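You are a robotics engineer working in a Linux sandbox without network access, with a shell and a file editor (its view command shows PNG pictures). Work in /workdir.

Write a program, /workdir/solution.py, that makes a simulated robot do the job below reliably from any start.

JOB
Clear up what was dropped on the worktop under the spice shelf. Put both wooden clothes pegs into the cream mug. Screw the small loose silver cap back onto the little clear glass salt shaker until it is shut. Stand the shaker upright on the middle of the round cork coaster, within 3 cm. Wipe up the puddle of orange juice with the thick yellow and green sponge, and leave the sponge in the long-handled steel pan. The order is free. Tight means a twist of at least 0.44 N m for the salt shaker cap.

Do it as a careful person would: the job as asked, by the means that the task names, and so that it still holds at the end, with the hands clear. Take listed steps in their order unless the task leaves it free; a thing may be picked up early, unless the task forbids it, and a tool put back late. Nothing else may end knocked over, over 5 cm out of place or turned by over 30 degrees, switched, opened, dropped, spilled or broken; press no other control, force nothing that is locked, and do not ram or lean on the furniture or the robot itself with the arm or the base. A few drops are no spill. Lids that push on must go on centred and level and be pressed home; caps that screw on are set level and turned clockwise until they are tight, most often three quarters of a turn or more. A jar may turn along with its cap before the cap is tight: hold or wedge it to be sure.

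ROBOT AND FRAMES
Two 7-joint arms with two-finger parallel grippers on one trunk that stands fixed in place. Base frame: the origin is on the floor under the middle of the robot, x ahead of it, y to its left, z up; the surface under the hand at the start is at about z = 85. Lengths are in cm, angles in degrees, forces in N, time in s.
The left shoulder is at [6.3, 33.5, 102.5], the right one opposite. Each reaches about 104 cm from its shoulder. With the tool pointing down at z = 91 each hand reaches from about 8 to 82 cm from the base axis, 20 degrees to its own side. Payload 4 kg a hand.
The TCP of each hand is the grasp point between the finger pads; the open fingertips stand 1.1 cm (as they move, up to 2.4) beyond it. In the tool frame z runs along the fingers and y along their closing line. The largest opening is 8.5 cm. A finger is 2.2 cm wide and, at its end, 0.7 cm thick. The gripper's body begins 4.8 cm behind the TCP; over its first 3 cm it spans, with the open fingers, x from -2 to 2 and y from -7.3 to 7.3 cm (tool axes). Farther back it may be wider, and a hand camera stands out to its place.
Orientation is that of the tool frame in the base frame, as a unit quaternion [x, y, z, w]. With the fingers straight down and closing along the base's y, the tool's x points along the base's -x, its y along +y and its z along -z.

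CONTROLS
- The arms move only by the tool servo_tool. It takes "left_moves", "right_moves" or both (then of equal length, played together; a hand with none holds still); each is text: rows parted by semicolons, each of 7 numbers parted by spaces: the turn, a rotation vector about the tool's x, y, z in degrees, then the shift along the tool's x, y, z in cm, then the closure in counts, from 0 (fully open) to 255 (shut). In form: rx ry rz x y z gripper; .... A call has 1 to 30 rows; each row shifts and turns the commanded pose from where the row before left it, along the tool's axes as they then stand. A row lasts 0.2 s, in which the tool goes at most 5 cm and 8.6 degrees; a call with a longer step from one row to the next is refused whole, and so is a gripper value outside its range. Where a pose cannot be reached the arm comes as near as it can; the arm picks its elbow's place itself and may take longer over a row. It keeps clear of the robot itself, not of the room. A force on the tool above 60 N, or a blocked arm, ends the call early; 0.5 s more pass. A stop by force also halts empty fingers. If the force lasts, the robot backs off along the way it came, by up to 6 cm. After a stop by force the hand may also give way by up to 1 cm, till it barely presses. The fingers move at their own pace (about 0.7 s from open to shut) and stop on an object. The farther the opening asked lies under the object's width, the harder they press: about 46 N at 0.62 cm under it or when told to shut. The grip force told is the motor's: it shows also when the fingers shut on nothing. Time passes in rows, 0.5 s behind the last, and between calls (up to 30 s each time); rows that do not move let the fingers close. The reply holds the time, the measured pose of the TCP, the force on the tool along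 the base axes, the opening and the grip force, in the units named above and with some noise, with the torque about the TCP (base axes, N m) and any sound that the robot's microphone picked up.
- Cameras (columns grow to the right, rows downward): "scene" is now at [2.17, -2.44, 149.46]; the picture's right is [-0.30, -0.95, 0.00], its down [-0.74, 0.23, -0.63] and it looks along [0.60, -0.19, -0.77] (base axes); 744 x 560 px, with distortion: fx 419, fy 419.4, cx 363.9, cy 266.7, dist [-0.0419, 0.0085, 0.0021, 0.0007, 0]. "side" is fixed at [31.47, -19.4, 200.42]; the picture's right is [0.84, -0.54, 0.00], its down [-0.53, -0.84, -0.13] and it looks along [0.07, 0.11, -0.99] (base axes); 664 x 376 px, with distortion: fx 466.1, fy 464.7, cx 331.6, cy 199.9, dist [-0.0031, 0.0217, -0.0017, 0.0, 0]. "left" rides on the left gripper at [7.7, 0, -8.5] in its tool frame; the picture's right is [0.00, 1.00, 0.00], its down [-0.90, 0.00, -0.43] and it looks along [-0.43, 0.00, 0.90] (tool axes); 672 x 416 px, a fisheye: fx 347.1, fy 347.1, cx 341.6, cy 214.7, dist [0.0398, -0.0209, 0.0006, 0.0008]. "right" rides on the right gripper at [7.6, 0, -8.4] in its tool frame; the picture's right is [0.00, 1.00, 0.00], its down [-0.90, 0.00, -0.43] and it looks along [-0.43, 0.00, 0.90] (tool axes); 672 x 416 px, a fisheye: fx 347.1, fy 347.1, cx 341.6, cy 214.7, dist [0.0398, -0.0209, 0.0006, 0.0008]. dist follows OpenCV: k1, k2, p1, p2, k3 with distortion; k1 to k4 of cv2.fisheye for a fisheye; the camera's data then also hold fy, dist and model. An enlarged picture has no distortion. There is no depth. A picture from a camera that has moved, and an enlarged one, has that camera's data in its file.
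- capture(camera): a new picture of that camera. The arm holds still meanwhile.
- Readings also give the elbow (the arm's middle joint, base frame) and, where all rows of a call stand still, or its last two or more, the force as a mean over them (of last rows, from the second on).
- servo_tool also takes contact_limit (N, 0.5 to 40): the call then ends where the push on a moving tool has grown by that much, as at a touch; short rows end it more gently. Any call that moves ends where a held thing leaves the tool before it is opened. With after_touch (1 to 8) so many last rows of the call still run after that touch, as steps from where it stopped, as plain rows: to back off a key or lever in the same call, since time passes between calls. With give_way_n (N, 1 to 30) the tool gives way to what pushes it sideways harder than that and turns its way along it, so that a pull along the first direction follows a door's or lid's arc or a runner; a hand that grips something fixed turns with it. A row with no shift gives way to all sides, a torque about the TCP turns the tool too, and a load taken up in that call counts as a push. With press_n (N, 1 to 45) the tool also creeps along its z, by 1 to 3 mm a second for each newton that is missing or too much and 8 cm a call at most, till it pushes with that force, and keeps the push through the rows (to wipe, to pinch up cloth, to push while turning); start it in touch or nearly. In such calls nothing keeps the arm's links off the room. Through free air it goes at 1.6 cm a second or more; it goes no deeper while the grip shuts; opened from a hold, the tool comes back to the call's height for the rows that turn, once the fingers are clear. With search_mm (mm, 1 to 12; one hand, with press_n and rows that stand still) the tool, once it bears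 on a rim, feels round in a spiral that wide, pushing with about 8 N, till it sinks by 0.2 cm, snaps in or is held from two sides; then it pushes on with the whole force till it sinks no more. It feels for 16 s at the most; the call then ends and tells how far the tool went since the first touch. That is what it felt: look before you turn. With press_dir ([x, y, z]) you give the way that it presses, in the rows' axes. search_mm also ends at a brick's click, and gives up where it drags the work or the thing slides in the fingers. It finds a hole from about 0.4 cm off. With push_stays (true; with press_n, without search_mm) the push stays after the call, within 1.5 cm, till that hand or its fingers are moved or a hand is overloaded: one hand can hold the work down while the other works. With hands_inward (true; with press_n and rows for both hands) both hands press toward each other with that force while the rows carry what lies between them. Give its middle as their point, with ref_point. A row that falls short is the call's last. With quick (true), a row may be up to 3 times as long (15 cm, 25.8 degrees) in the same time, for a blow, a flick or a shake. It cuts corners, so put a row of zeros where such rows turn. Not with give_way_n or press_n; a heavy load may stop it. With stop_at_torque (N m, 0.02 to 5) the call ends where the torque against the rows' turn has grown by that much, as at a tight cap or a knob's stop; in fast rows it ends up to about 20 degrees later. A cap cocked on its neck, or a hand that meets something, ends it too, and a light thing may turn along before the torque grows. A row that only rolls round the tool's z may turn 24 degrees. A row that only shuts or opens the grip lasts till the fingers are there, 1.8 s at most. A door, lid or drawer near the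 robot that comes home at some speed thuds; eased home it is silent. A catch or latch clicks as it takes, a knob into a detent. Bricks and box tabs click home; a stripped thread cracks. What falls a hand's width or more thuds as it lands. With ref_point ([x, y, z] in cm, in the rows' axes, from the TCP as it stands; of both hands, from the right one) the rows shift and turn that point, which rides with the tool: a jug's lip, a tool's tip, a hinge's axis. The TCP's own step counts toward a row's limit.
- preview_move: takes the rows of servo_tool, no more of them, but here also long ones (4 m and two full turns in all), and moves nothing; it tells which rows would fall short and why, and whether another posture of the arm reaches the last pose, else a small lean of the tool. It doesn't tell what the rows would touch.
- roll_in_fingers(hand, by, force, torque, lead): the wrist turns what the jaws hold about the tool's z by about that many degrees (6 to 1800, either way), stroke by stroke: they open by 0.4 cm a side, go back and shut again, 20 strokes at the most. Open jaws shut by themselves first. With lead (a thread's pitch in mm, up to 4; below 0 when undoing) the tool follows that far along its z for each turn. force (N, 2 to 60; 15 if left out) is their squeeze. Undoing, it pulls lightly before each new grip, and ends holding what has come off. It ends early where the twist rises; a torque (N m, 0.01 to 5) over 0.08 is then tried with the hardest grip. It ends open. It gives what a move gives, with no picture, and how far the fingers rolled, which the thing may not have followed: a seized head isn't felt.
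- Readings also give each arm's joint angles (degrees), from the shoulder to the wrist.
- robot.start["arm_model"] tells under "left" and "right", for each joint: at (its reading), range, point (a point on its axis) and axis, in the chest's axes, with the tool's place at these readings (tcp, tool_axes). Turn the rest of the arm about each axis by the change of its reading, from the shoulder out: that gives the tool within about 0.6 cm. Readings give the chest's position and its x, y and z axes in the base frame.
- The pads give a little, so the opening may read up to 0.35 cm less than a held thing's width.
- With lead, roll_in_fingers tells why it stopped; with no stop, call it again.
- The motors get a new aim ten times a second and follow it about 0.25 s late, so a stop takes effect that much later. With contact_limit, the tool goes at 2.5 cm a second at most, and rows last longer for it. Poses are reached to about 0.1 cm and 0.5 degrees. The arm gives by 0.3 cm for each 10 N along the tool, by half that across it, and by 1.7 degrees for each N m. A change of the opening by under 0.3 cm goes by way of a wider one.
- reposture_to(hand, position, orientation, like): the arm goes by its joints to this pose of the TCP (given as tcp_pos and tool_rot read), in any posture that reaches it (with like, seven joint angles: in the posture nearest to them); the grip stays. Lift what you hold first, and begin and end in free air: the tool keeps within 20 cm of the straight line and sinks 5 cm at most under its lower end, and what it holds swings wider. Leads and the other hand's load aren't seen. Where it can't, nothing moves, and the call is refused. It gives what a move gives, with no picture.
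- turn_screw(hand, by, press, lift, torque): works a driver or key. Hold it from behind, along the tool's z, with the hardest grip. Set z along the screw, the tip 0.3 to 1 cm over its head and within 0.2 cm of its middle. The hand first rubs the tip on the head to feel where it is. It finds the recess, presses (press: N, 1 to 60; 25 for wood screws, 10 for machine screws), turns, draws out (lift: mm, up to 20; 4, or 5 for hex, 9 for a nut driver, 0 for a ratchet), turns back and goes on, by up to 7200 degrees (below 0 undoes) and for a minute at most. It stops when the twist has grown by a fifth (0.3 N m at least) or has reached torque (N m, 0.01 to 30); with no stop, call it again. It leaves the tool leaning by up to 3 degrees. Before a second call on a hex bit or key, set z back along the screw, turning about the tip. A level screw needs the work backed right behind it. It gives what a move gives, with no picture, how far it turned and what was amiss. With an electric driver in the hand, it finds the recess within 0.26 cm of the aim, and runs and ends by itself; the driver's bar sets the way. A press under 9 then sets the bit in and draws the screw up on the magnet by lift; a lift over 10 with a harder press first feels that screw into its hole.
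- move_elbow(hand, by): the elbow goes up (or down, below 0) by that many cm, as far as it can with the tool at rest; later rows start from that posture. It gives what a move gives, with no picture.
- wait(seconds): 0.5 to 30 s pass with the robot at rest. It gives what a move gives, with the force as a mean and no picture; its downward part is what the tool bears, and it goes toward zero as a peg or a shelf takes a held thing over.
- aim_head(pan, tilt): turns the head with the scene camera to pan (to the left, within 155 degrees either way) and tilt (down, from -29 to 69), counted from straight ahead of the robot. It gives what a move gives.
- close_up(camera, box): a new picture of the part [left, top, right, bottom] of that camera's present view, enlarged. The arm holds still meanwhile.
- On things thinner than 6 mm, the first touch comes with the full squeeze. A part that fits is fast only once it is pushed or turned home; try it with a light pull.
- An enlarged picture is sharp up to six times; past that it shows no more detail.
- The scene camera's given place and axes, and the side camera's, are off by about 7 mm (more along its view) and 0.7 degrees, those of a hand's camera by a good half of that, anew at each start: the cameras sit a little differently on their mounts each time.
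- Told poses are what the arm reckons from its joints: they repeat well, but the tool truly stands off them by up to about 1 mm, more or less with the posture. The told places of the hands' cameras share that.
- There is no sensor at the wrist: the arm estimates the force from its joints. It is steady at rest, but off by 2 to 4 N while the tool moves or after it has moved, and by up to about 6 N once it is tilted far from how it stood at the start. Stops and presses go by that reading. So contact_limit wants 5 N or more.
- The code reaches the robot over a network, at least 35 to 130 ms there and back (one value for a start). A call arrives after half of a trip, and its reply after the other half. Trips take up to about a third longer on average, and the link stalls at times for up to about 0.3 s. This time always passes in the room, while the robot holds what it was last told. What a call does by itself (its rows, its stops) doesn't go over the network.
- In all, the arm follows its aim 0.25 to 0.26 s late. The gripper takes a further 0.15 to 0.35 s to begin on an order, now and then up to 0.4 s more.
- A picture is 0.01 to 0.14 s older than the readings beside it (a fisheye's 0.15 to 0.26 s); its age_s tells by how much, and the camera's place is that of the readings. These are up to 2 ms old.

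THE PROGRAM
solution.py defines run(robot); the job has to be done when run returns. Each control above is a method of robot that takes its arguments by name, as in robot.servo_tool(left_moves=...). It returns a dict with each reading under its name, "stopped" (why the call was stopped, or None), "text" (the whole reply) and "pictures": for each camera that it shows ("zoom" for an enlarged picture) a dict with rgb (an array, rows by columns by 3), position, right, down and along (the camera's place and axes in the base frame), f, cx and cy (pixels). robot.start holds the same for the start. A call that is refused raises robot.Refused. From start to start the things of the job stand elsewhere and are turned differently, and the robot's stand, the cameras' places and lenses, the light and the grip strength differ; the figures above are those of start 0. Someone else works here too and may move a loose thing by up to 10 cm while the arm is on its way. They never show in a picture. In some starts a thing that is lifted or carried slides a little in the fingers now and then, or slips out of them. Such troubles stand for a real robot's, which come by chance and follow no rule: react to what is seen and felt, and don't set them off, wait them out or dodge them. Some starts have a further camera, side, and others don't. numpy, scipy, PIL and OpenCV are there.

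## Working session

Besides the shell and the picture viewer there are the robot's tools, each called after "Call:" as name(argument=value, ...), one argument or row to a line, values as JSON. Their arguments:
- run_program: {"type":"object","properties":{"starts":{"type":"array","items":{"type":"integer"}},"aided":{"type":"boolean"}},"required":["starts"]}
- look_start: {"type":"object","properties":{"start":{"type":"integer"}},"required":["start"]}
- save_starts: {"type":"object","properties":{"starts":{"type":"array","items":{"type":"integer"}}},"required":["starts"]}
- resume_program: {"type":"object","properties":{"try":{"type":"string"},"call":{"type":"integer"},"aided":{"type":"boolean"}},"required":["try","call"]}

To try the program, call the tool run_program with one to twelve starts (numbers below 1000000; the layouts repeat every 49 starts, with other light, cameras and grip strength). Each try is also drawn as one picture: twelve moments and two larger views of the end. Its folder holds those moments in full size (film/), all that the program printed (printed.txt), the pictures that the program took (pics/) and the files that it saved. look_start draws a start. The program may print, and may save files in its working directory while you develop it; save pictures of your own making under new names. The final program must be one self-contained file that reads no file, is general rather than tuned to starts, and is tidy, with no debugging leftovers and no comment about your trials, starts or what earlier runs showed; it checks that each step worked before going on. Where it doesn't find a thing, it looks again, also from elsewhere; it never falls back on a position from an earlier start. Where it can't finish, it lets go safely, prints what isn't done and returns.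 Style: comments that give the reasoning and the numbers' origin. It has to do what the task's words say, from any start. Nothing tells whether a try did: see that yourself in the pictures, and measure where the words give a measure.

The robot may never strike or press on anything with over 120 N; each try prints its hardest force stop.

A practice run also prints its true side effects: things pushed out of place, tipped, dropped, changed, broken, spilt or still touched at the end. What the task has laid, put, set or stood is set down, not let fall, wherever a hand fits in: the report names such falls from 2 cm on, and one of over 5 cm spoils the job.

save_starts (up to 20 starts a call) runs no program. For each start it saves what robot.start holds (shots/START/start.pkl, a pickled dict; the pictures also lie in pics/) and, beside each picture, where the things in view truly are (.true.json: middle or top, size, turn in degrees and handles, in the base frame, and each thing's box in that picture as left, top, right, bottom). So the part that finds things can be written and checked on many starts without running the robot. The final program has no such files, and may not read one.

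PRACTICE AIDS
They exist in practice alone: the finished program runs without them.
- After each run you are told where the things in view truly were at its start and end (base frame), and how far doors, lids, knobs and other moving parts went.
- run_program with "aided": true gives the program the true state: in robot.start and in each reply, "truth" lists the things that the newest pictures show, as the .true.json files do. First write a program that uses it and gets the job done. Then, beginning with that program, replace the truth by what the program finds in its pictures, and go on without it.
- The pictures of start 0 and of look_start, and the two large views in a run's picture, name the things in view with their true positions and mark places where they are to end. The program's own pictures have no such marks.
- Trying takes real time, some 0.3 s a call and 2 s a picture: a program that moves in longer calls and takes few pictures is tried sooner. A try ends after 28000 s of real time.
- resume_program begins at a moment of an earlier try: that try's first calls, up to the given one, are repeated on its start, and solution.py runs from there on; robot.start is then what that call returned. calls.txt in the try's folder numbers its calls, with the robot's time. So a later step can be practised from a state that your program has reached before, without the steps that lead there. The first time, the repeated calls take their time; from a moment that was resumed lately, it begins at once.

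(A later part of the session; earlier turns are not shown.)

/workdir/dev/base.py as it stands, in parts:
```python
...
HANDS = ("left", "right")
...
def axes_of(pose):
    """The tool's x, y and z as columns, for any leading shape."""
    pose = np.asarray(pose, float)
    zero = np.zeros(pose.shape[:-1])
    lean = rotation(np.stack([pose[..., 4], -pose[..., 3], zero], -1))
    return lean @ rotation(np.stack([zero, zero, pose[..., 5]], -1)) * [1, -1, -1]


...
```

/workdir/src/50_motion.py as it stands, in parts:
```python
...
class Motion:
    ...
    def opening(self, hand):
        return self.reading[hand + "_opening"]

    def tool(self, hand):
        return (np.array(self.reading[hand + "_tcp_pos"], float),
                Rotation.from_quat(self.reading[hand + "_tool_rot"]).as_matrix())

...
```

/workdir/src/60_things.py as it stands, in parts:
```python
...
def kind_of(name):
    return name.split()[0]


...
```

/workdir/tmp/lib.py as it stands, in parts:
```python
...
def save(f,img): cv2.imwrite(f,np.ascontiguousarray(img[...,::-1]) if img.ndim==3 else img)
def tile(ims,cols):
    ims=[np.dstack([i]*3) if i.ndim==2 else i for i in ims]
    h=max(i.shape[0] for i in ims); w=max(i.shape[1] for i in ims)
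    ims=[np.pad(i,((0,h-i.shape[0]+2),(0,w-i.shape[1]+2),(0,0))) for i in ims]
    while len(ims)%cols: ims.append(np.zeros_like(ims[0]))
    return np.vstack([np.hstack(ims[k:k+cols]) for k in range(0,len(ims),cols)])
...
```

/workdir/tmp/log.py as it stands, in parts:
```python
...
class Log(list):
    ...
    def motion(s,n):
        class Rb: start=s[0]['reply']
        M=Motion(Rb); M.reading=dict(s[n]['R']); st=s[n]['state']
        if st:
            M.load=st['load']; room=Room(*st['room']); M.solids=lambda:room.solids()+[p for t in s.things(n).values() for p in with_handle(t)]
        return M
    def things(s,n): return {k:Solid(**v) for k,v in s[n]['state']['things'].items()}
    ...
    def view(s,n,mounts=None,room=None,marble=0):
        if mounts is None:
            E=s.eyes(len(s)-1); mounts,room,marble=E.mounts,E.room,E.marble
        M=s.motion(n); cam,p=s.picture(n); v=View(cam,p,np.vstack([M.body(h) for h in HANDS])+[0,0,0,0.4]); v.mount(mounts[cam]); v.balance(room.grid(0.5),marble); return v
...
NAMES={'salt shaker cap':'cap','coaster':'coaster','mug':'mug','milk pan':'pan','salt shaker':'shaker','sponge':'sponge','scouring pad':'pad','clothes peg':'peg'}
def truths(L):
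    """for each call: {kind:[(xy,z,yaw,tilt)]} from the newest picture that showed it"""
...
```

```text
truly, at the start (base frame, cm): clothes peg middle [60.9, 10.3, 85.5], turned 34.0 degrees; mug middle [67.8, 28.5, 89.7], turned -169.0 degrees; clothes peg middle [31.0, -13.2, 85.5], turned 11.0 degrees; salt shaker middle [39.2, -9.4, 88.9], turned 72.0 degrees; coaster top [35.2, -44.5, 85.6], turned 114.0 degrees; sponge middle [47.8, 2.4, 86.6]; milk pan middle [63.0, -25.3, 89.9], turned -98.0 degrees; salt shaker cap middle [39.0, 12.7, 85.7], turned -90.0 degrees; clothes peg leg middle [31.6, -12.5, 85.5], turned to -0.0 degrees (shut 0.0, open 11.0); scouring pad middle [37.0, 25.7, 85.5], turned -2.0 degrees; spice jar middle [68.7, -16.0, 137.2], turned -90.0 degrees; coaster middle [35.2, -44.5, 85.3], turned 114.0 degrees; spice jar middle [69.7, -25.0, 137.2], turned -50.0 degrees; jar lid middle [68.7, -16.0, 141.4], turned -90.0 degrees; lid middle [77.5, -11.3, 105.1], turned -90.0 degrees; jar lid middle [69.7, -25.0, 141.4], turned -50.0 degrees
truly, at the end (base frame, cm): clothes peg middle [70.7, 27.9, 89.2], turned 145.0 degrees; mug middle [67.8, 28.5, 89.7], turned -169.0 degrees; clothes peg middle [69.4, 28.9, 88.4], turned 35.0 degrees; salt shaker middle [35.4, -44.4, 89.5], turned 0.0 degrees; coaster top [35.2, -44.5, 85.6], turned 114.0 degrees; sponge middle [47.8, 2.4, 86.6]; milk pan middle [63.0, -25.3, 89.9], turned -98.0 degrees; salt shaker cap middle [35.4, -44.4, 93.1], turned 6.0 degrees; coaster middle [35.2, -44.5, 85.3], turned 114.0 degrees; scouring pad middle [37.0, 25.7, 85.5], turned -2.0 degrees; tap spout middle [70.0, 61.3, 112.2], turned to 0.0 degrees (shut 0.0, open 60.0); clothes peg leg middle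 [69.7, 29.8, 88.6], turned to -0.0 degrees (shut 0.0, open 11.0); spice bottle middle [69.7, 33.0, 139.0], turned -110.0 degrees; spice jar middle [69.7, -25.0, 137.2], turned -50.0 degrees; clothes peg leg middle [70.1, 27.6, 88.5], turned to -0.0 degrees (shut 0.0, open 11.0); tea tin middle [71.7, -39.0, 139.6], turned -82.0 degrees
truly, parts that move: clothes peg leg turns from 0 (shut) to 11 (open) degrees: -0 at the start, -0 to 5.3 on the way, -0 at the end; tap spout turns from 0 (shut) to 60 (open) degrees: 0 at the start, 0 to 0 on the way, 0 at the end; sink unit cupboard drawer slides from 0 (shut) to 475 (open) mm: 0 at the start, 0 to 0 on the way, 0 at the end; tap lever turns from 0 (shut) to 40 (open) degrees: 0 at the start, 0 to 0 on the way, 0 at the end; clothes peg leg turns from 0 (shut) to 11 (open) degrees: -0 at the start, -0 to -0 on the way, -0 at the end; clothes peg leg turns from 0 (shut) to 11 (open) degrees: -0 at the start, -0 to -0 on the way, -0 at the end; clothes peg leg turns from 0 (shut) to 11 (open) degrees: 4.5 at the start, 4.5 to 4.5 on the way, 4.5 at the end; clothes peg leg turns from 0 (shut) to 11 (open) degrees: 4.8 at the start, 4.8 to 4.8 on the way, 4.8 at the end
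[49] 69 s: put the peg 1 into the mug.
[70] 108 s: put the peg 2 into the mug.
[93] 176 s: wipe up the juice and leave the sponge in the pan.
[93] Trouble: the juice has not been found.
[134] 226 s: screw the cap onto the shaker.
[150] Trouble: no hand has a way to take the cap.
[150] 256 s: wipe up the juice and leave the sponge in the pan.
[150] Trouble: the juice has not been found.
[259] 380 s: put the peg 1 into the mug.
[266] Trouble: the peg 1 is not in the right hand.
[307] 442 s: put the peg 1 into the mug.
[314] Trouble: the peg 1 is not in the right hand.
[364] 510 s: screw the cap onto the shaker.
[460] 699 s: stand the shaker on the coaster.
[484] 745 s: put the peg 1 into the mug.
[491] Trouble: the peg 1 is not in the right hand.
[517] 789 s: wipe up the juice and leave the sponge in the pan.
[517] Trouble: the juice has not been found.

start 12: the program ran to its end; ended at 583 s after 317 calls; force stops 0; side effects: none; picture: runs/031_start12/film.png
truly, at the start (base frame, cm): clothes peg middle [58.7, 14.5, 85.5], turned 62.0 degrees; mug middle [47.3, 1.6, 89.7], turned -132.0 degrees; clothes peg middle [25.5, -27.7, 85.5], turned 131.0 degrees; salt shaker middle [26.1, -18.0, 88.9], turned -87.0 degrees; coaster top [51.3, -18.2, 85.6], turned -39.0 degrees; sponge middle [40.0, -36.7, 86.6]; milk pan middle [62.4, -44.1, 89.9], turned -45.0 degrees; clothes peg leg middle [24.5, -27.5, 85.5], turned to -0.0 degrees (shut 0.0, open 11.0); tap spout middle [70.0, 56.3, 112.2], turned to 0.0 degrees (shut 0.0, open 60.0); coaster middle [51.3, -18.2, 85.3], turned -39.0 degrees; lid middle [70.9, -19.0, 105.1], turned -90.0 degrees; spice jar middle [68.7, -21.0, 137.2], turned -90.0 degrees; spice jar middle [69.7, -30.0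, 137.2], turned -50.0 degrees; jar lid middle [68.7, -21.0, 141.4], turned -90.0 degrees; jar lid middle [69.7, -30.0, 141.4], turned -50.0 degrees; long life milk carton middle [70.9, -19.0, 95.1], turned -90.0 degrees
truly, at the end (base frame, cm): clothes peg middle [48.5, 2.8, 88.0], turned 2.0 degrees; mug middle [47.3, 1.6, 89.7], turned -132.0 degrees; clothes peg middle [48.4, 2.5, 89.2], turned 12.0 degrees; salt shaker middle [51.3, -18.2, 89.5], turned -93.0 degrees; coaster top [51.3, -18.2, 85.6], turned -39.0 degrees; sponge middle [57.1, -39.0, 87.1]; milk pan middle [62.4, -44.1, 89.9], turned -45.0 degrees; salt shaker cap middle [51.3, -18.2, 93.1], turned 98.0 degrees; tap spout middle [70.0, 56.3, 112.2], turned to 0.0 degrees (shut 0.0, open 60.0); coaster middle [51.3, -18.2, 85.3], turned -39.0 degrees; lid middle [70.9, -19.0, 105.1], turned -90.0 degrees; spice jar middle [69.7, -30.0, 137.2], turned -50.0 degrees; scouring pad middle [30.4, 18.0, 85.5], turned -2.0 degrees; long life milk carton middle [70.9, -19.0, 95.1], turned -90.0 degrees; spice jar middle [68.7, -21.0, 137.2], turned -90.0 degrees; jar lid middle [69.7, -30.0, 141.4], turned -50.0 degrees
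truly, parts that move: clothes peg leg turns from 0 (shut) to 11 (open) degrees: -0 at the start, -0 to -0 on the way, -0 at the end; tap spout turns from 0 (shut) to 60 (open) degrees: 0 at the start, 0 to 0 on the way, 0 at the end; tap lever turns from 0 (shut) to 40 (open) degrees: 0 at the start, 0 to 0 on the way, 0 at the end; clothes peg leg turns from 0 (shut) to 11 (open) degrees: -0 at the start, -0 to -0 on the way, -0 at the end; sink unit cupboard drawer slides from 0 (shut) to 475 (open) mm: 0 at the start, 0 to 0 on the way, 0 at the end; clothes peg leg turns from 0 (shut) to 11 (open) degrees: -0 at the start, -0 to -0 on the way, -0 at the end; clothes peg leg turns from 0 (shut) to 11 (open) degrees: -0 at the start, -0 to -0 on the way, -0 at the end; clothes peg leg turns from 0 (shut) to 11 (open) degrees: -0 at the start, -0 to -0 on the way, -0 at the end
[50] 76 s: put the peg 1 into the mug.
[71] 127 s: put the peg 2 into the mug.
[79] Trouble: the peg 2 is not in the right hand.
[125] 223 s: put the peg 1 into the mug.
[148] 272 s: wipe up the juice and leave the sponge in the pan.
[183] 343 s: screw the cap onto the shaker.
[260] 508 s: stand the shaker on the coaster.
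[318] All done.

start 15: the program ran to its end; ended at 640 s after 414 calls; force stops 0; side effects: none; picture: runs/031_start15/film.png
truly, at the start (base frame, cm): clothes peg middle [45.9, 12.7, 85.5], turned 19.0 degrees; mug middle [57.9, 29.2, 89.7], turned 7.0 degrees; clothes peg middle [37.9, -18.4, 85.5], turned -151.0 degrees; salt shaker middle [47.0, 1.0, 88.9], turned -102.0 degrees; coaster top [31.9, -28.8, 85.6], turned -3.0 degrees; sponge middle [35.2, -5.2, 86.6]; milk pan middle [55.8, -23.0, 89.9], turned -98.0 degrees; clothes peg leg middle [46.3, 13.5, 85.5], turned to -0.0 degrees (shut 0.0, open 11.0); clothes peg leg middle [37.6, -19.3, 85.5], turned to -0.0 degrees (shut 0.0, open 11.0); salt shaker cap middle [31.8, 15.0, 85.7], turned -90.0 degrees; lid middle [70.3, -9.0, 105.1], turned -90.0 degrees; coaster middle [31.9, -28.8, 85.3], turned -3.0 degrees; scouring pad middle [29.8, 28.0, 85.5], turned -2.0 degrees; lid middle [77.5, 20.0, 111.7], turned -90.0 degrees; long life milk carton middle [70.3, -9.0, 95.1], turned -90.0 degrees; spice jar middle [69.7, -20.0, 137.2], turned -50.0 degrees
truly, at the end (base frame, cm): clothes peg middle [56.4, 28.7, 87.9], turned 20.0 degrees; mug middle [58.1, 29.2, 89.7], turned 7.0 degrees; clothes peg middle [55.9, 29.4, 88.9], turned 26.0 degrees; salt shaker middle [32.0, -29.0, 89.5], turned -105.0 degrees; coaster top [31.9, -28.8, 85.6], turned -3.0 degrees; sponge middle [57.0, -15.5, 87.1]; milk pan middle [55.8, -23.0, 89.9], turned -98.0 degrees; salt shaker cap middle [32.0, -29.0, 93.1], turned -47.0 degrees; clothes peg leg middle [56.3, 30.2, 89.2], turned to -0.0 degrees (shut 0.0, open 11.0); coaster middle [31.9, -28.8, 85.3], turned -3.0 degrees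; clothes peg leg middle [56.8, 29.5, 88.3], turned to -0.0 degrees (shut 0.0, open 11.0); scouring pad middle [29.8, 28.0, 85.5], turned -2.0 degrees; tap spout middle [70.0, 66.3, 112.2], turned to 0.0 degrees (shut 0.0, open 60.0); lid middle [73.1, -13.0, 105.1], turned -102.0 degrees; long life milk carton middle [73.1, -13.0, 95.1], turned -102.0 degrees; lid middle [77.5, 20.0, 111.7], turned -90.0 degrees
truly, parts that move: clothes peg leg turns from 0 (shut) to 11 (open) degrees: -0 at the start, -0 to -0 on the way, -0 at the end; clothes peg leg turns from 0 (shut) to 11 (open) degrees: -0 at the start, -0 to -0 on the way, -0 at the end; tap spout turns from 0 (shut) to 60 (open) degrees: 0 at the start, 0 to 0 on the way, 0 at the end; sink unit cupboard drawer slides from 0 (shut) to 475 (open) mm: 0 at the start, 0 to 0 on the way, 0 at the end; tap lever turns from 0 (shut) to 40 (open) degrees: 0 at the start, 0 to 0 on the way, 0 at the end; clothes peg leg turns from 0 (shut) to 11 (open) degrees: -0 at the start, -0 to -0 on the way, -0 at the end; clothes peg leg turns from 0 (shut) to 11 (open) degrees: -0 at the start, -0 to -0 on the way, -0 at the end; clothes peg leg turns from 0 (shut) to 11 (open) degrees: -0 at the start, -0 to -0 on the way, -0 at the end
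[108] 121 s: put the peg 1 into the mug.
[113] The carton is 2 cm from where it was.
[139] 177 s: put the peg 2 into the mug.
[184] 251 s: wipe up the juice and leave the sponge in the pan.
[190] Trouble: the left hand met something on its way in: stopped in row 3 (left hand): the force on the tool changed by as much as was asked; the commanded pose now lies on the row's line, as far along as the tool got.
[242] 334 s: screw the cap onto the shaker.
[324] 483 s: stand the shaker on the coaster.
[345] 524 s: wipe up the juice and leave the sponge in the pan.
[415] All done.

start 16: the program ran to its end; ended at 305 s after 177 calls; force stops 0; side effects: salt shaker is still touched; picture: runs/031_start16/film.png
truly, at the start (base frame, cm): clothes peg middle [51.2, 2.6, 85.5], turned 71.0 degrees; mug middle [66.4, 13.6, 89.7], turned 159.0 degrees; clothes peg middle [72.6, -16.6, 85.5], turned -148.0 degrees; salt shaker middle [60.4, -22.4, 88.9], turned -81.0 degrees; coaster top [39.2, -19.1, 85.6], turned 49.0 degrees; sponge middle [52.0, -17.0, 86.6]; milk pan middle [70.9, -44.1, 89.9], turned -21.0 degrees; salt shaker cap middle [44.0, 1.6, 85.7], turned -90.0 degrees; scouring pad middle [42.0, 14.6, 85.5], turned -2.0 degrees; coaster middle [39.2, -19.1, 85.3], turned 49.0 degrees; clothes peg leg middle [50.9, 3.5, 85.5], turned to -0.0 degrees (shut 0.0, open 11.0); spice jar middle [73.7, -21.0, 137.2], turned -90.0 degrees; spice jar middle [74.7, -30.0, 137.2], turned -50.0 degrees; jar lid middle [73.7, -21.0, 141.4], turned -90.0 degrees; jar lid middle [74.7, -30.0, 141.4], turned -50.0 degrees; spice bottle middle [75.9, -9.5, 139.0], turned -65.0 degrees
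truly, at the end (base frame, cm): clothes peg middle [69.2, 14.4, 89.3], turned 77.0 degrees; mug middle [66.4, 13.6, 89.7], turned 159.0 degrees; clothes peg middle [68.5, 12.6, 88.2], turned 23.0 degrees; salt shaker middle [59.9, -21.8, 89.0], turned -117.0 degrees; coaster top [39.2, -19.1, 85.6], turned 49.0 degrees; sponge middle [63.8, -41.2, 87.1]; milk pan middle [70.9, -44.1, 89.9], turned -21.0 degrees; sink unit cupboard drawer middle [52.4, -24.2, 72.8], slid to 0.0 (shut 0.0, open 47.5); coaster middle [39.2, -19.1, 85.3], turned 49.0 degrees; long life milk carton middle [82.5, -22.4, 95.1], turned -90.0 degrees; lid middle [82.5, -22.4, 105.1], turned -90.0 degrees; salt shaker cap middle [44.0, 1.6, 85.7], turned -90.0 degrees; clothes peg leg middle [68.7, 12.7, 89.2], turned to -0.0 degrees (shut 0.0, open 11.0); clothes peg leg middle [68.7, 14.9, 89.9], turned to -0.0 degrees (shut 0.0, open 11.0); sunflower oil bottle middle [82.5, 10.0, 98.6], turned -90.0 degrees; scouring pad middle [42.0, 14.6, 85.5], turned -2.0 degrees
truly, parts that move: clothes peg leg turns from 0 (shut) to 11 (open) degrees: -0 at the start, -0 to -0 on the way, -0 at the end; tap spout turns from 0 (shut) to 60 (open) degrees: 0 at the start, 0 to 0 on the way, 0 at the end; sink unit cupboard drawer slides from 0 (shut) to 475 (open) mm: 0 at the start, 0 to 0 on the way, 0 at the end; clothes peg leg turns from 0 (shut) to 11 (open) degrees: -0 at the start, -0 to -0 on the way, -0 at the end; clothes peg leg turns from 0 (shut) to 11 (open) degrees: -0 at the start, -0 to -0 on the way, -0 at the end; clothes peg leg turns from 0 (shut) to 11 (open) degrees: -0 at the start, -0 to -0 on the way, -0 at the end; clothes peg leg turns from 0 (shut) to 11 (open) degrees: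 -0 at the start, -0 to -0 on the way, -0 at the end; clothes peg leg turns from 0 (shut) to 11 (open) degrees: -0 at the start, -0 to -0 on the way, -0 at the end
[53] 69 s: put the peg 1 into the mug.
[74] 126 s: put the peg 2 into the mug.
[97] 169 s: wipe up the juice and leave the sponge in the pan.
[134] 247 s: screw the cap onto the shaker.
[148] Trouble: the left hand met something on its way in: stopped in row 4 (left hand): the force on the tool changed by as much as was asked; the commanded pose now lies on the row's line, as far along as the tool got.
[154] Trouble: the left hand met something on its way in: stopped in row 4 (left hand): the force on the tool changed by as much as was asked; the commanded pose now lies on the row's line, as far along as the tool got.
[160] Trouble: the left hand met something on its way in: stopped in row 4 (left hand): the force on the tool changed by as much as was asked; the commanded pose now lies on the row's line, as far along as the tool got.
[166] Trouble: the left hand met something on its way in: stopped in row 4 (left hand): the force on the tool changed by as much as was asked; the commanded pose now lies on the row's line, as far along as the tool got.
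[172] Trouble: the left hand met something on its way in: stopped in row 4 (left hand): the force on the tool changed by as much as was asked; the commanded pose now lies on the row's line, as far along as the tool got.
[178] Trouble: the left hand met something on its way in: stopped in row 4 (left hand): the force on the tool changed by as much as was asked; the commanded pose now lies on the row's line, as far along as the tool got.
[178] Not done: screw the cap onto the shaker.

start 25: the program ran to its end; ended at 663 s after 382 calls; force stops 0; side effects: none; picture: runs/031_start25/film.png
truly, at the start (base frame, cm): clothes peg middle [59.8, 0.2, 85.5], turned 62.0 degrees; mug middle [80.2, 22.8, 89.7], turned -26.0 degrees; clothes peg middle [49.7, -29.2, 85.5], turned 178.0 degrees; salt shaker middle [61.9, -14.5, 88.9], turned -106.0 degrees; coaster top [47.6, -37.6, 85.6], turned -175.0 degrees; sponge middle [43.7, -3.6, 86.6]; milk pan middle [75.0, -44.3, 89.9], turned -71.0 degrees; salt shaker cap middle [45.8, 5.0, 85.7], turned -90.0 degrees; clothes peg leg middle [49.0, -29.8, 85.5], turned to -0.0 degrees (shut 0.0, open 11.0); scouring pad middle [43.8, 18.0, 85.5], turned -2.0 degrees; coaster middle [47.6, -37.6, 85.3], turned -175.0 degrees; clothes peg leg middle [59.6, 1.1, 85.5], turned to -0.0 degrees (shut 0.0, open 11.0)
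truly, at the end (base frame, cm): clothes peg middle [80.6, 23.2, 89.3], turned 28.0 degrees; mug middle [80.2, 22.8, 89.7], turned -26.0 degrees; clothes peg middle [79.2, 23.7, 89.3], turned 176.0 degrees; salt shaker middle [47.5, -37.5, 89.5], turned -128.0 degrees; coaster top [47.6, -37.6, 85.6], turned -175.0 degrees; sponge middle [73.0, -37.5, 87.1]; milk pan middle [75.0, -44.3, 89.9], turned -71.0 degrees; salt shaker cap middle [47.5, -37.5, 93.1], turned -9.0 degrees; coaster middle [47.6, -37.6, 85.3], turned -175.0 degrees; scouring pad middle [43.8, 18.0, 85.5], turned -2.0 degrees; tap spout middle [85.0, 56.3, 112.2], turned to 0.0 degrees (shut 0.0, open 60.0)
truly, parts that move: clothes peg leg turns from 0 (shut) to 11 (open) degrees: -0 at the start, -0 to -0 on the way, -0 at the end; clothes peg leg turns from 0 (shut) to 11 (open) degrees: -0 at the start, -0 to -0 on the way, -0 at the end; clothes peg leg turns from 0 (shut) to 11 (open) degrees: -0 at the start, -0 to -0 on the way, -0 at the end; tap spout turns from 0 (shut) to 60 (open) degrees: 0 at the start, 0 to 0 on the way, 0 at the end; sink unit cupboard drawer slides from 0 (shut) to 475 (open) mm: 0 at the start, 0 to 0 on the way, 0 at the end; clothes peg leg turns from 0 (shut) to 11 (open) degrees: -0 at the start, -0 to -0 on the way, -0 at the end; clothes peg leg turns from 0 (shut) to 11 (open) degrees: -0 at the start, -0 to -0 on the way, -0 at the end; clothes peg leg turns from 0 (shut) to 11 (open) degrees: -0 at the start, -0 to -0 on the way, -0 at the end
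[53] 71 s: put the peg 1 into the mug.
[75] 130 s: put the peg 2 into the mug.
[83] Trouble: the peg 2 is not in the right hand.
[133] 209 s: put the peg 1 into the mug.
[151] The mug is 10 cm from where it was.
[164] The mug is 11 cm from where it was.
[165] 282 s: wipe up the juice and leave the sponge in the pan.
[202] 356 s: screw the cap onto the shaker.
[271] 498 s: stand the shaker on the coaster.
[327] 566 s: put the peg 1 into the mug.
[383] All done.

start 29: the program ran to its end; ended at 506 s after 265 calls; force stops 0; side effects: none; picture: runs/031_start29/film.png
truly, at the start (base frame, cm): clothes peg middle [53.2, -6.2, 85.5], turned 87.0 degrees; mug middle [47.1, 29.2, 89.7], turned -32.0 degrees; clothes peg middle [48.6, -10.8, 85.5], turned -113.0 degrees; salt shaker middle [50.7, 3.1, 88.9], turned 52.0 degrees; coaster top [36.5, -38.8, 85.6], turned -83.0 degrees; sponge middle [33.3, -11.2, 86.6]; milk pan middle [64.6, -43.7, 89.9], turned -9.0 degrees; salt shaker cap middle [32.2, 10.0, 85.7], turned -90.0 degrees; scouring pad middle [30.2, 23.0, 85.5], turned -2.0 degrees; lid middle [77.5, 15.0, 111.7], turned -90.0 degrees; coaster middle [36.5, -38.8, 85.3], turned -83.0 degrees; spice bottle middle [69.7, 18.0, 139.0], turned -92.0 degrees; clothes peg leg middle [52.6, -5.5, 85.5], turned to -0.0 degrees (shut 0.0, open 11.0); clothes peg leg middle [48.9, -11.7, 85.5], turned to -0.0 degrees (shut 0.0, open 11.0); spice bottle middle [70.9, 10.5, 139.0], turned -83.0 degrees; lid middle [70.7, -14.0, 105.1], turned -90.0 degrees
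truly, at the end (base frame, cm): clothes peg middle [46.6, 30.0, 89.3], turned 173.0 degrees; mug middle [47.1, 29.2, 89.7], turned -32.0 degrees; clothes peg middle [47.2, 31.0, 89.3], turned 32.0 degrees; salt shaker middle [36.7, -38.8, 89.5], turned 53.0 degrees; coaster top [36.5, -38.8, 85.6], turned -83.0 degrees; sponge middle [57.4, -42.4, 87.1]; milk pan middle [64.6, -43.7, 89.9], turned -9.0 degrees; salt shaker cap middle [36.7, -38.8, 93.1], turned 126.0 degrees; clothes peg leg middle [47.0, 31.7, 89.9], turned to -0.0 degrees (shut 0.0, open 11.0); clothes peg leg middle [46.5, 29.5, 88.5], turned to -0.0 degrees (shut 0.0, open 11.0); coaster middle [36.5, -38.8, 85.3], turned -83.0 degrees; tap spout middle [70.0, 61.3, 112.2], turned to 0.0 degrees (shut 0.0, open 60.0); scouring pad middle [30.2, 23.0, 85.5], turned -2.0 degrees; lid middle [70.7, -14.0, 105.1], turned -90.0 degrees; spice jar middle [69.7, -25.0, 137.2], turned -50.0 degrees; spice bottle middle [69.7, 33.0, 139.0], turned -110.0 degrees
truly, parts that move: clothes peg leg turns from 0 (shut) to 11 (open) degrees: -0 at the start, -0 to 11 on the way, 11 at the end; clothes peg leg turns from 0 (shut) to 11 (open) degrees: -0 at the start, -0 to -0 on the way, -0 at the end; tap spout turns from 0 (shut) to 60 (open) degrees: 0 at the start, 0 to 0 on the way, 0 at the end; clothes peg leg turns from 0 (shut) to 11 (open) degrees: -0 at the start, -0 to -0 on the way, -0 at the end; sink unit cupboard drawer slides from 0 (shut) to 475 (open) mm: 0 at the start, 0 to 0 on the way, 0 at the end; clothes peg leg turns from 0 (shut) to 11 (open) degrees: -0 at the start, -0 to -0 on the way, -0 at the end; clothes peg leg turns from 0 (shut) to 11 (open) degrees: -0 at the start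, -0 to -0 on the way, -0 at the end; tap lever turns from 0 (shut) to 40 (open) degrees: 0 at the start, 0 to 0 on the way, 0 at the end
[56] 74 s: put the peg 1 into the mug.
[80] 133 s: put the peg 2 into the mug.
[104] 193 s: wipe up the juice and leave the sponge in the pan.
[140] 275 s: screw the cap onto the shaker.
[210] 436 s: stand the shaker on the coaster.
[266] All done.
```

```bash
cd /workdir/tmp; export OMP_NUM_THREADS=1; python3 log.py 031_start26 145 166 | cut -c1-170; python3 log.py 031_start16 134 152| cut -c1-170; python3 - <<'E'
from log import *
ims=[]
for run,ns in(('031_start26',range(150,166)),('031_start16',range(140,155))):
    L=Log(run); TT=truths(L)
    for n in ns:
        if L[n]['name']=='capture' and L[n]['args']['camera']!='scene':
            v=L.view(n); print(run,n,L.things(n)['shaker'],TT[n]['shaker']); ims.append(np.clip(v.rgb*1.5,0,255).astype(np.uint8))
save('/workdir/tmp/o.png',tile(ims[:6],2))
E
```

```text
145 306s sv set_fingers<pick<make_room_for_capping l [ 43.   43.  112.    0.2   0.1  10.1] o6.65 F[-1. -1.  1.]
146 311s sv trace<carry<approach l [ 56.   -4.5  97.6  10.3 -38.9 -75. ] o6.65 F[1. 1. 2.]
147 311s capture check<approach<pick 168_scene.png
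148 311s capture check<approach<pick 169_left.png
149 311s close_up zoom<seek<track 170_zoom.png
150 313s sv trace<carry<approach l [ 56.2  -4.3  97.6  10.3 -38.5 -74.9] o6.65 F[0. 0. 1.]
151 317s sv trace<feel_to<pick l [ 57.4  -8.8  90.2  10.2 -38.3 -75.1] o6.65 F[1. 0. 2.]
152 319s sv set_fingers<pick<make_room_for_capping l [ 57.4  -8.8  90.2  10.3 -38.8 -75. ] o3.72 F[1. 0. 1.]
153 320s sv trace<carry<pick l [ 57.4  -8.7  91.7  10.4 -38.7 -74.9] o3.72 F[ 1. -0.  1.]
154 321s sv trace<carry<approach l [ 52.1  -9.1  91.8  10.4 -38.7 -74.9] o3.46 F[1. 1. 3.]
155 321s capture check<approach<drop 176_scene.png
156 321s capture check<approach<drop 177_left.png
157 323s sv trace<carry<approach l [ 52.2  -9.1  91.8  10.1 -38.8 -75.5] o3.46 F[1. 1. 4.]
158 324s sv trace<feel_to<drop l [ 52.2  -9.1  91.8  10.1 -38.8 -75.6] o3.46 F[-0.  1.  3.] STOP stopped in row 3 (left hand): the force on the tool changed by as much as
159 325s sv trace<travel<park r [ 41.  -36.  113.    0.   -0.2   0. ] o7.18 F[ 1. -1. -0.]
160 326s sv trace<carry<approach l [ 57.3  -8.9  91.8  10.3 -38.8 -75. ] o3.46 F[-0. -0.  4.]
161 326s capture check<approach<drop 182_scene.png
162 326s capture check<approach<drop 183_left.png
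163 328s sv trace<carry<approach l [ 57.3  -8.8  91.8  10.3 -38.9 -75. ] o3.46 F[-2.  0.  6.]
164 329s sv trace<feel_to<drop l [ 57.4  -8.8  91.8  10.4 -39.  -75.2] o3.46 F[-1.  2.  4.] STOP stopped in row 3 (left hand): the force on the tool changed by as much as
165 330s sv trace<travel<park r [ 41.  -36.  113.    0.   -0.2   0. ] o7.18 F[1. 0. 1.]
134 262s sv set_fingers<pick<make_room_for_capping l [ 43.   43.  112.   -0.2  -0.1   9.9] o6.52 F[-0. -1.  0.]
135 267s sv trace<carry<approach l [ 59.2 -17.6  97.4  10.6 -38.6 -74.9] o6.52 F[1. 1. 2.]
136 267s capture check<approach<pick 157_scene.png
137 267s capture check<approach<pick 158_left.png
138 267s close_up zoom<seek<track 159_zoom.png
139 269s sv trace<carry<approach l [ 59.  -17.5  97.7  10.6 -38.6 -74.9] o6.52 F[1. 1. 1.]
140 273s sv trace<feel_to<pick l [ 60.  -21.9  90.2  10.2 -38.6 -75.3] o6.52 F[2. 0. 1.]
141 275s sv set_fingers<pick<make_room_for_capping l [ 60.  -22.   90.2  10.1 -38.6 -75.1] o3.72 F[1. 0. 1.]
142 277s sv trace<carry<pick l [ 60.2 -21.8  91.8  10.3 -38.5 -74.8] o3.40 F[-0.  1.  0.]
143 278s sv trace<carry<approach l [ 56.4 -24.3  91.7   9.9 -38.7 -75.3] o3.40 F[1. 1. 2.]
144 278s capture check<approach<drop 165_scene.png
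145 278s capture check<approach<drop 166_left.png
146 280s sv trace<carry<approach l [ 56.5 -24.4  91.8  10.1 -38.6 -75.1] o3.40 F[1. 2. 2.]
147 281s sv trace<feel_to<drop l [ 56.5 -24.4  91.8  10.5 -38.8 -75.2] o3.40 F[0. 1. 2.] STOP stopped in row 4 (left hand): the force on the tool changed by as much as wa
148 282s sv trace<travel<park r [ 41.  -36.  113.   -0.2   0.   -0.2] o7.24 F[-1. -0.  0.]
149 284s sv trace<carry<approach l [ 60.  -22.1  91.8  10.1 -38.7 -75.1] o3.40 F[ 1. -1.  1.]
150 284s capture check<approach<drop 171_scene.png
151 284s capture check<approach<drop 172_left.pngTraceback (most recent call last):
  File "<stdin>", line 7, in <module>
KeyError: 'shaker'
```

View /workdir/runs/031_start26/film.png

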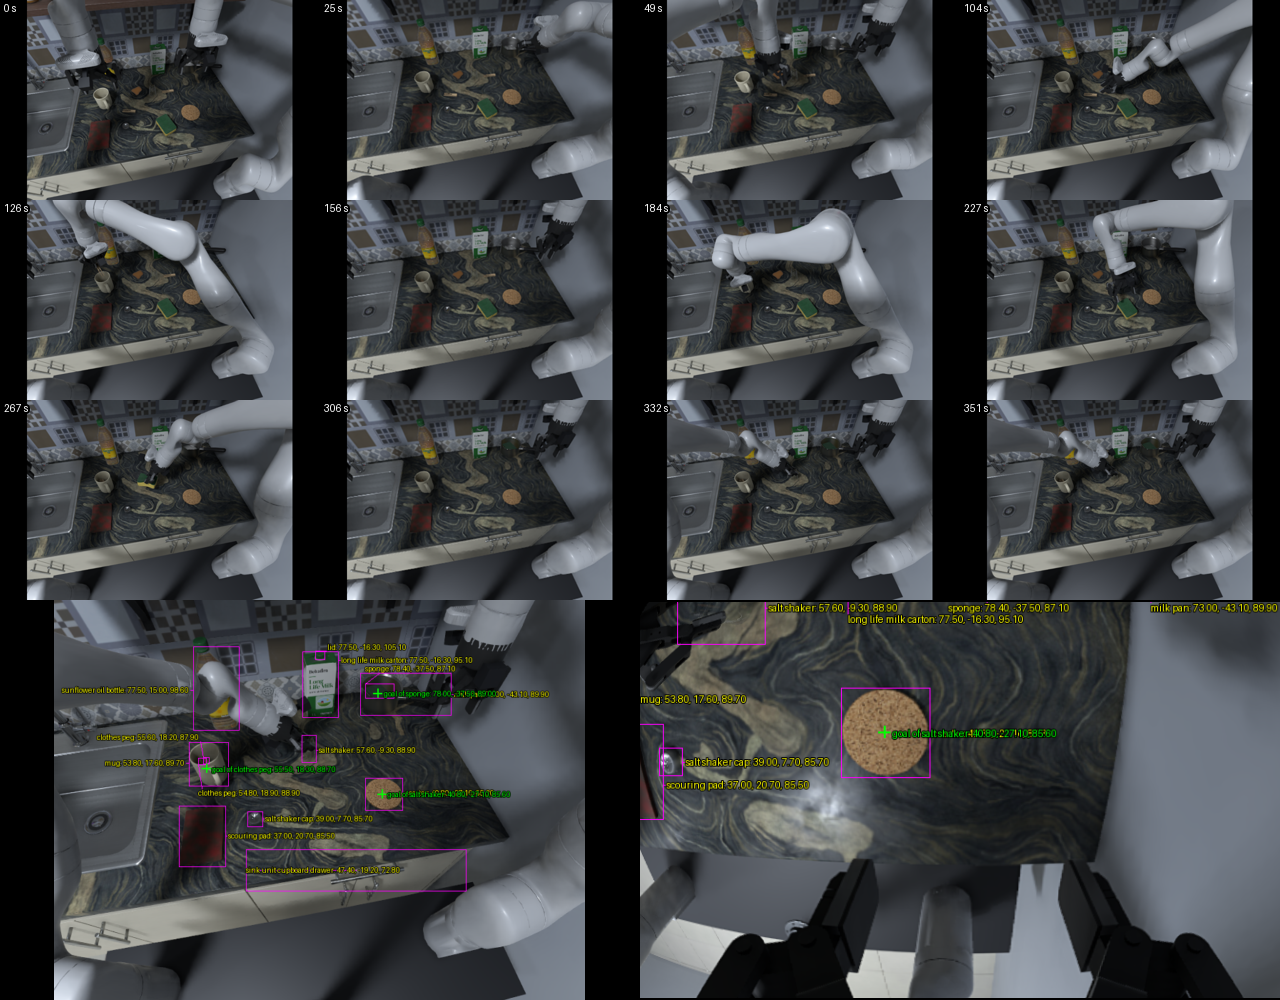

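```bash
cd /workdir/tmp; export OMP_NUM_THREADS=1; cat > t6.py <<'E'
from log import *
# every carry: opening, and the held thing's true place in the tool frame
kinds=sys.argv[1].split(',')
for run in sys.argv[2:]:
    L=Log(run); TT=truths(L); cur={}
    for n,e in enumerate(L):
        H=e['state'].get('holds',{}) if e['state'] else {}
        for h in HANDS:
            if h in H and kind_of(H[h]['solid']['name']) in kinds:
                k=kind_of(H[h]['solid']['name']); M=L.motion(n); p,R=M.tool(h)
                if h not in cur:
                    t=min(TT[n][k],key=lambda t:np.linalg.norm(t[0]-p[:2])); P=H[h]['pose']
                    cur[h]=['%s %d %s %s L%.0f F%.0f w%.2f in%s:'%(run,n,k,h[0],np.linalg.norm(P[3:5]),e['R'][h+'_gripper_force'],H[h]['width'],((np.r_[t[0],t[1]]-P[:3])@axes_of(P)).round(1))]
                s='%.2f'%M.opening(h)
                if 'file' in e:
                    T=[t for t in e['reply'].get('truth',[]) if NAMES.get(t['name'])==k and 'centre' in t]
                    if T:
                        t=min(T,key=lambda t:np.linalg.norm(np.array(t['centre'])-p))
                        if np.linalg.norm(np.array(t['centre'])-p)<9: s='%s'%((np.array(t['centre'])-p)@R).round(1)+('t%s'%t['tilt'] if 'tilt' in t and k!='peg' else '')
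                if s!=cur[h][-1]: cur[h].append(s)
            elif h in cur: print(' '.join(cur.pop(h))[:330])
    for h in cur: print(' '.join(cur[h])[:330])
E
python3 t6.py shaker $(cd ../runs; ls -d 030* 031*)
```

```text
030_start0 322 shaker l L60 F46 w3.68 in[-0.7 -0.1  1. ]: 3.68 [-0.6 -0.1  1. ]t0 3.68 [-0.6  0.   1. ]t0
030_start1 200 shaker r L40 F44 w3.77 in[-0.4  0.2  1.4]: 3.77 [-0.4  0.   1.4]t0 3.77 [-0.4 -0.   1.4]t0
030_start2 535 shaker l L40 F41 w3.67 in[-0.6 -0.1  1.3]: 3.67 3.65 [-0.8 -0.   1.6]t1 3.65 [-0.9 -0.   1.7]t1
030_start4 203 shaker l L40 F36 w3.71 in[-0.5  0.2  1.4]: 3.71 [-0.5  0.   1.4]t0 3.71 [-0.5 -0.   1.5]t0
030_start5 221 shaker l L40 F37 w3.72 in[-0.5 -0.   1.4]: 3.72 [-0.4 -0.   1.4]t0 3.72 [-0.5  0.   1.4]t0
030_start6 206 shaker l L60 F42 w3.63 in[-0.7  0.1  1. ]: 3.63 [-0.8  0.   1. ]t0 [-0.7  0.   1. ]t0 3.63 [-0.7  0.   1. ]t0
031_start10 290 shaker l L60 F34 w3.68 in[-0.7 -0.1  1. ]: 3.60 [-1.  -0.   0.9]t1 3.60 [-1. -0.  1.]t0
031_start11 142 shaker l L40 F33 w3.72 in[-0.4  0.   1.4]: 3.72 [-0.4  0.   1.4]t0 3.72
031_start11 376 shaker r L20 F33 w3.72 in[-0.2 -0.   1.5]: 3.72 [-0.1  0.   1.6]t0 3.72
031_start11 470 shaker r L20 F32 w3.68 in[-0.3  0.1  1.5]: 3.68 [-0.3 -0.   1.5]t0 3.68 [-0.3  0.   1.5]t0
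031_start12 267 shaker l L40 F35 w3.71 in[-0.4  0.   1.2]: 3.71 [-0.5  0.1  1.2]t0 3.71 [-0.5  0.   1.2]t0
031_start15 331 shaker l L40 F38 w3.72 in[-0.6 -0.   1.3]: 3.72 [-0.4 -0.1  1.3]t0 3.72 [-0.4 -0.1  1.3]t0
031_start16 142 shaker l L40 F40 w3.72 in[-0.5 -0.3  1.3]: 3.40 [-1.9  0.   1.9]t5 3.40 [-1.9 -0.   2. ]t4 3.40 [-2.  -0.   1.9]t4 3.40 [-2.   0.   1.9]t4 [-1.9  0.   1.8]t4 3.40 [-1.9 -0.   1.8]t4 3.40 [-2.  -0.   1.9]t4 3.40
031_start25 278 shaker r L40 F42 w3.67 in[-0.6 -0.1  1.4]: 3.67 [-0.5  0.   1.3]t0 3.67 [-0.6  0.1  1.4]t0
031_start26 153 shaker l L40 F45 w3.72 in[-0.5 -0.1  1.3]: 3.72 3.46 [-1.5 -0.   2.6]t0 [-1.4  0.   2.7]t0 3.46 [-1.4 -0.1  2.7]t0 3.46 [-1.4 -0.   2.7]t0 3.46 [-1.5 -0.1  2.6]t0 3.46 [-1.4 -0.   2.6]t1 3.46 [-1.4 -0.   2.6]t1 3.46
031_start27 304 shaker r L40 F40 w3.74 in[-0.5 -0.   1.3]: 3.74 [-0.5  0.1  1.3]t0 3.74 [-0.5  0.   1.3]t0
031_start29 217 shaker l L40 F41 w3.75 in[-0.2  0.1  1.4]: 3.75 [-0.2 -0.1  1.5]t0 3.75 [-0.2 -0.   1.4]t1 [-0.2 -0.   1.5]t1
031_start7 213 shaker l L40 F38 w3.68 in[-0.3 -0.1  1.6]: 3.68 [-0.4  0.   1.5]t0 3.68 [-0.4  0.   1.6]t0
031_start8 212 shaker l L40 F36 w3.76 in[-0.3 -0.2  1.5]: 3.76 [-0.4  0.1  1.4]t0 3.76 [-0.4  0.1  1.4]t0
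031_start9 201 shaker l L40 F44 w3.72 in[-0.5  0.1  1.4]: 3.72 3.67 [-0.6 -0.   1.4]t0 [-0.5 -0.   1.5]t0 3.67 [-0.5  0.   1.4]t0 [-0.5  0.1  1.4]t0 3.67
031_start9 312 shaker l L40 F43 w3.67 in[-0.4 -0.   1.5]: 3.67 [-0.4 -0.   1.5]t0 3.67 [-0.4  0.1  1.5]t0
```

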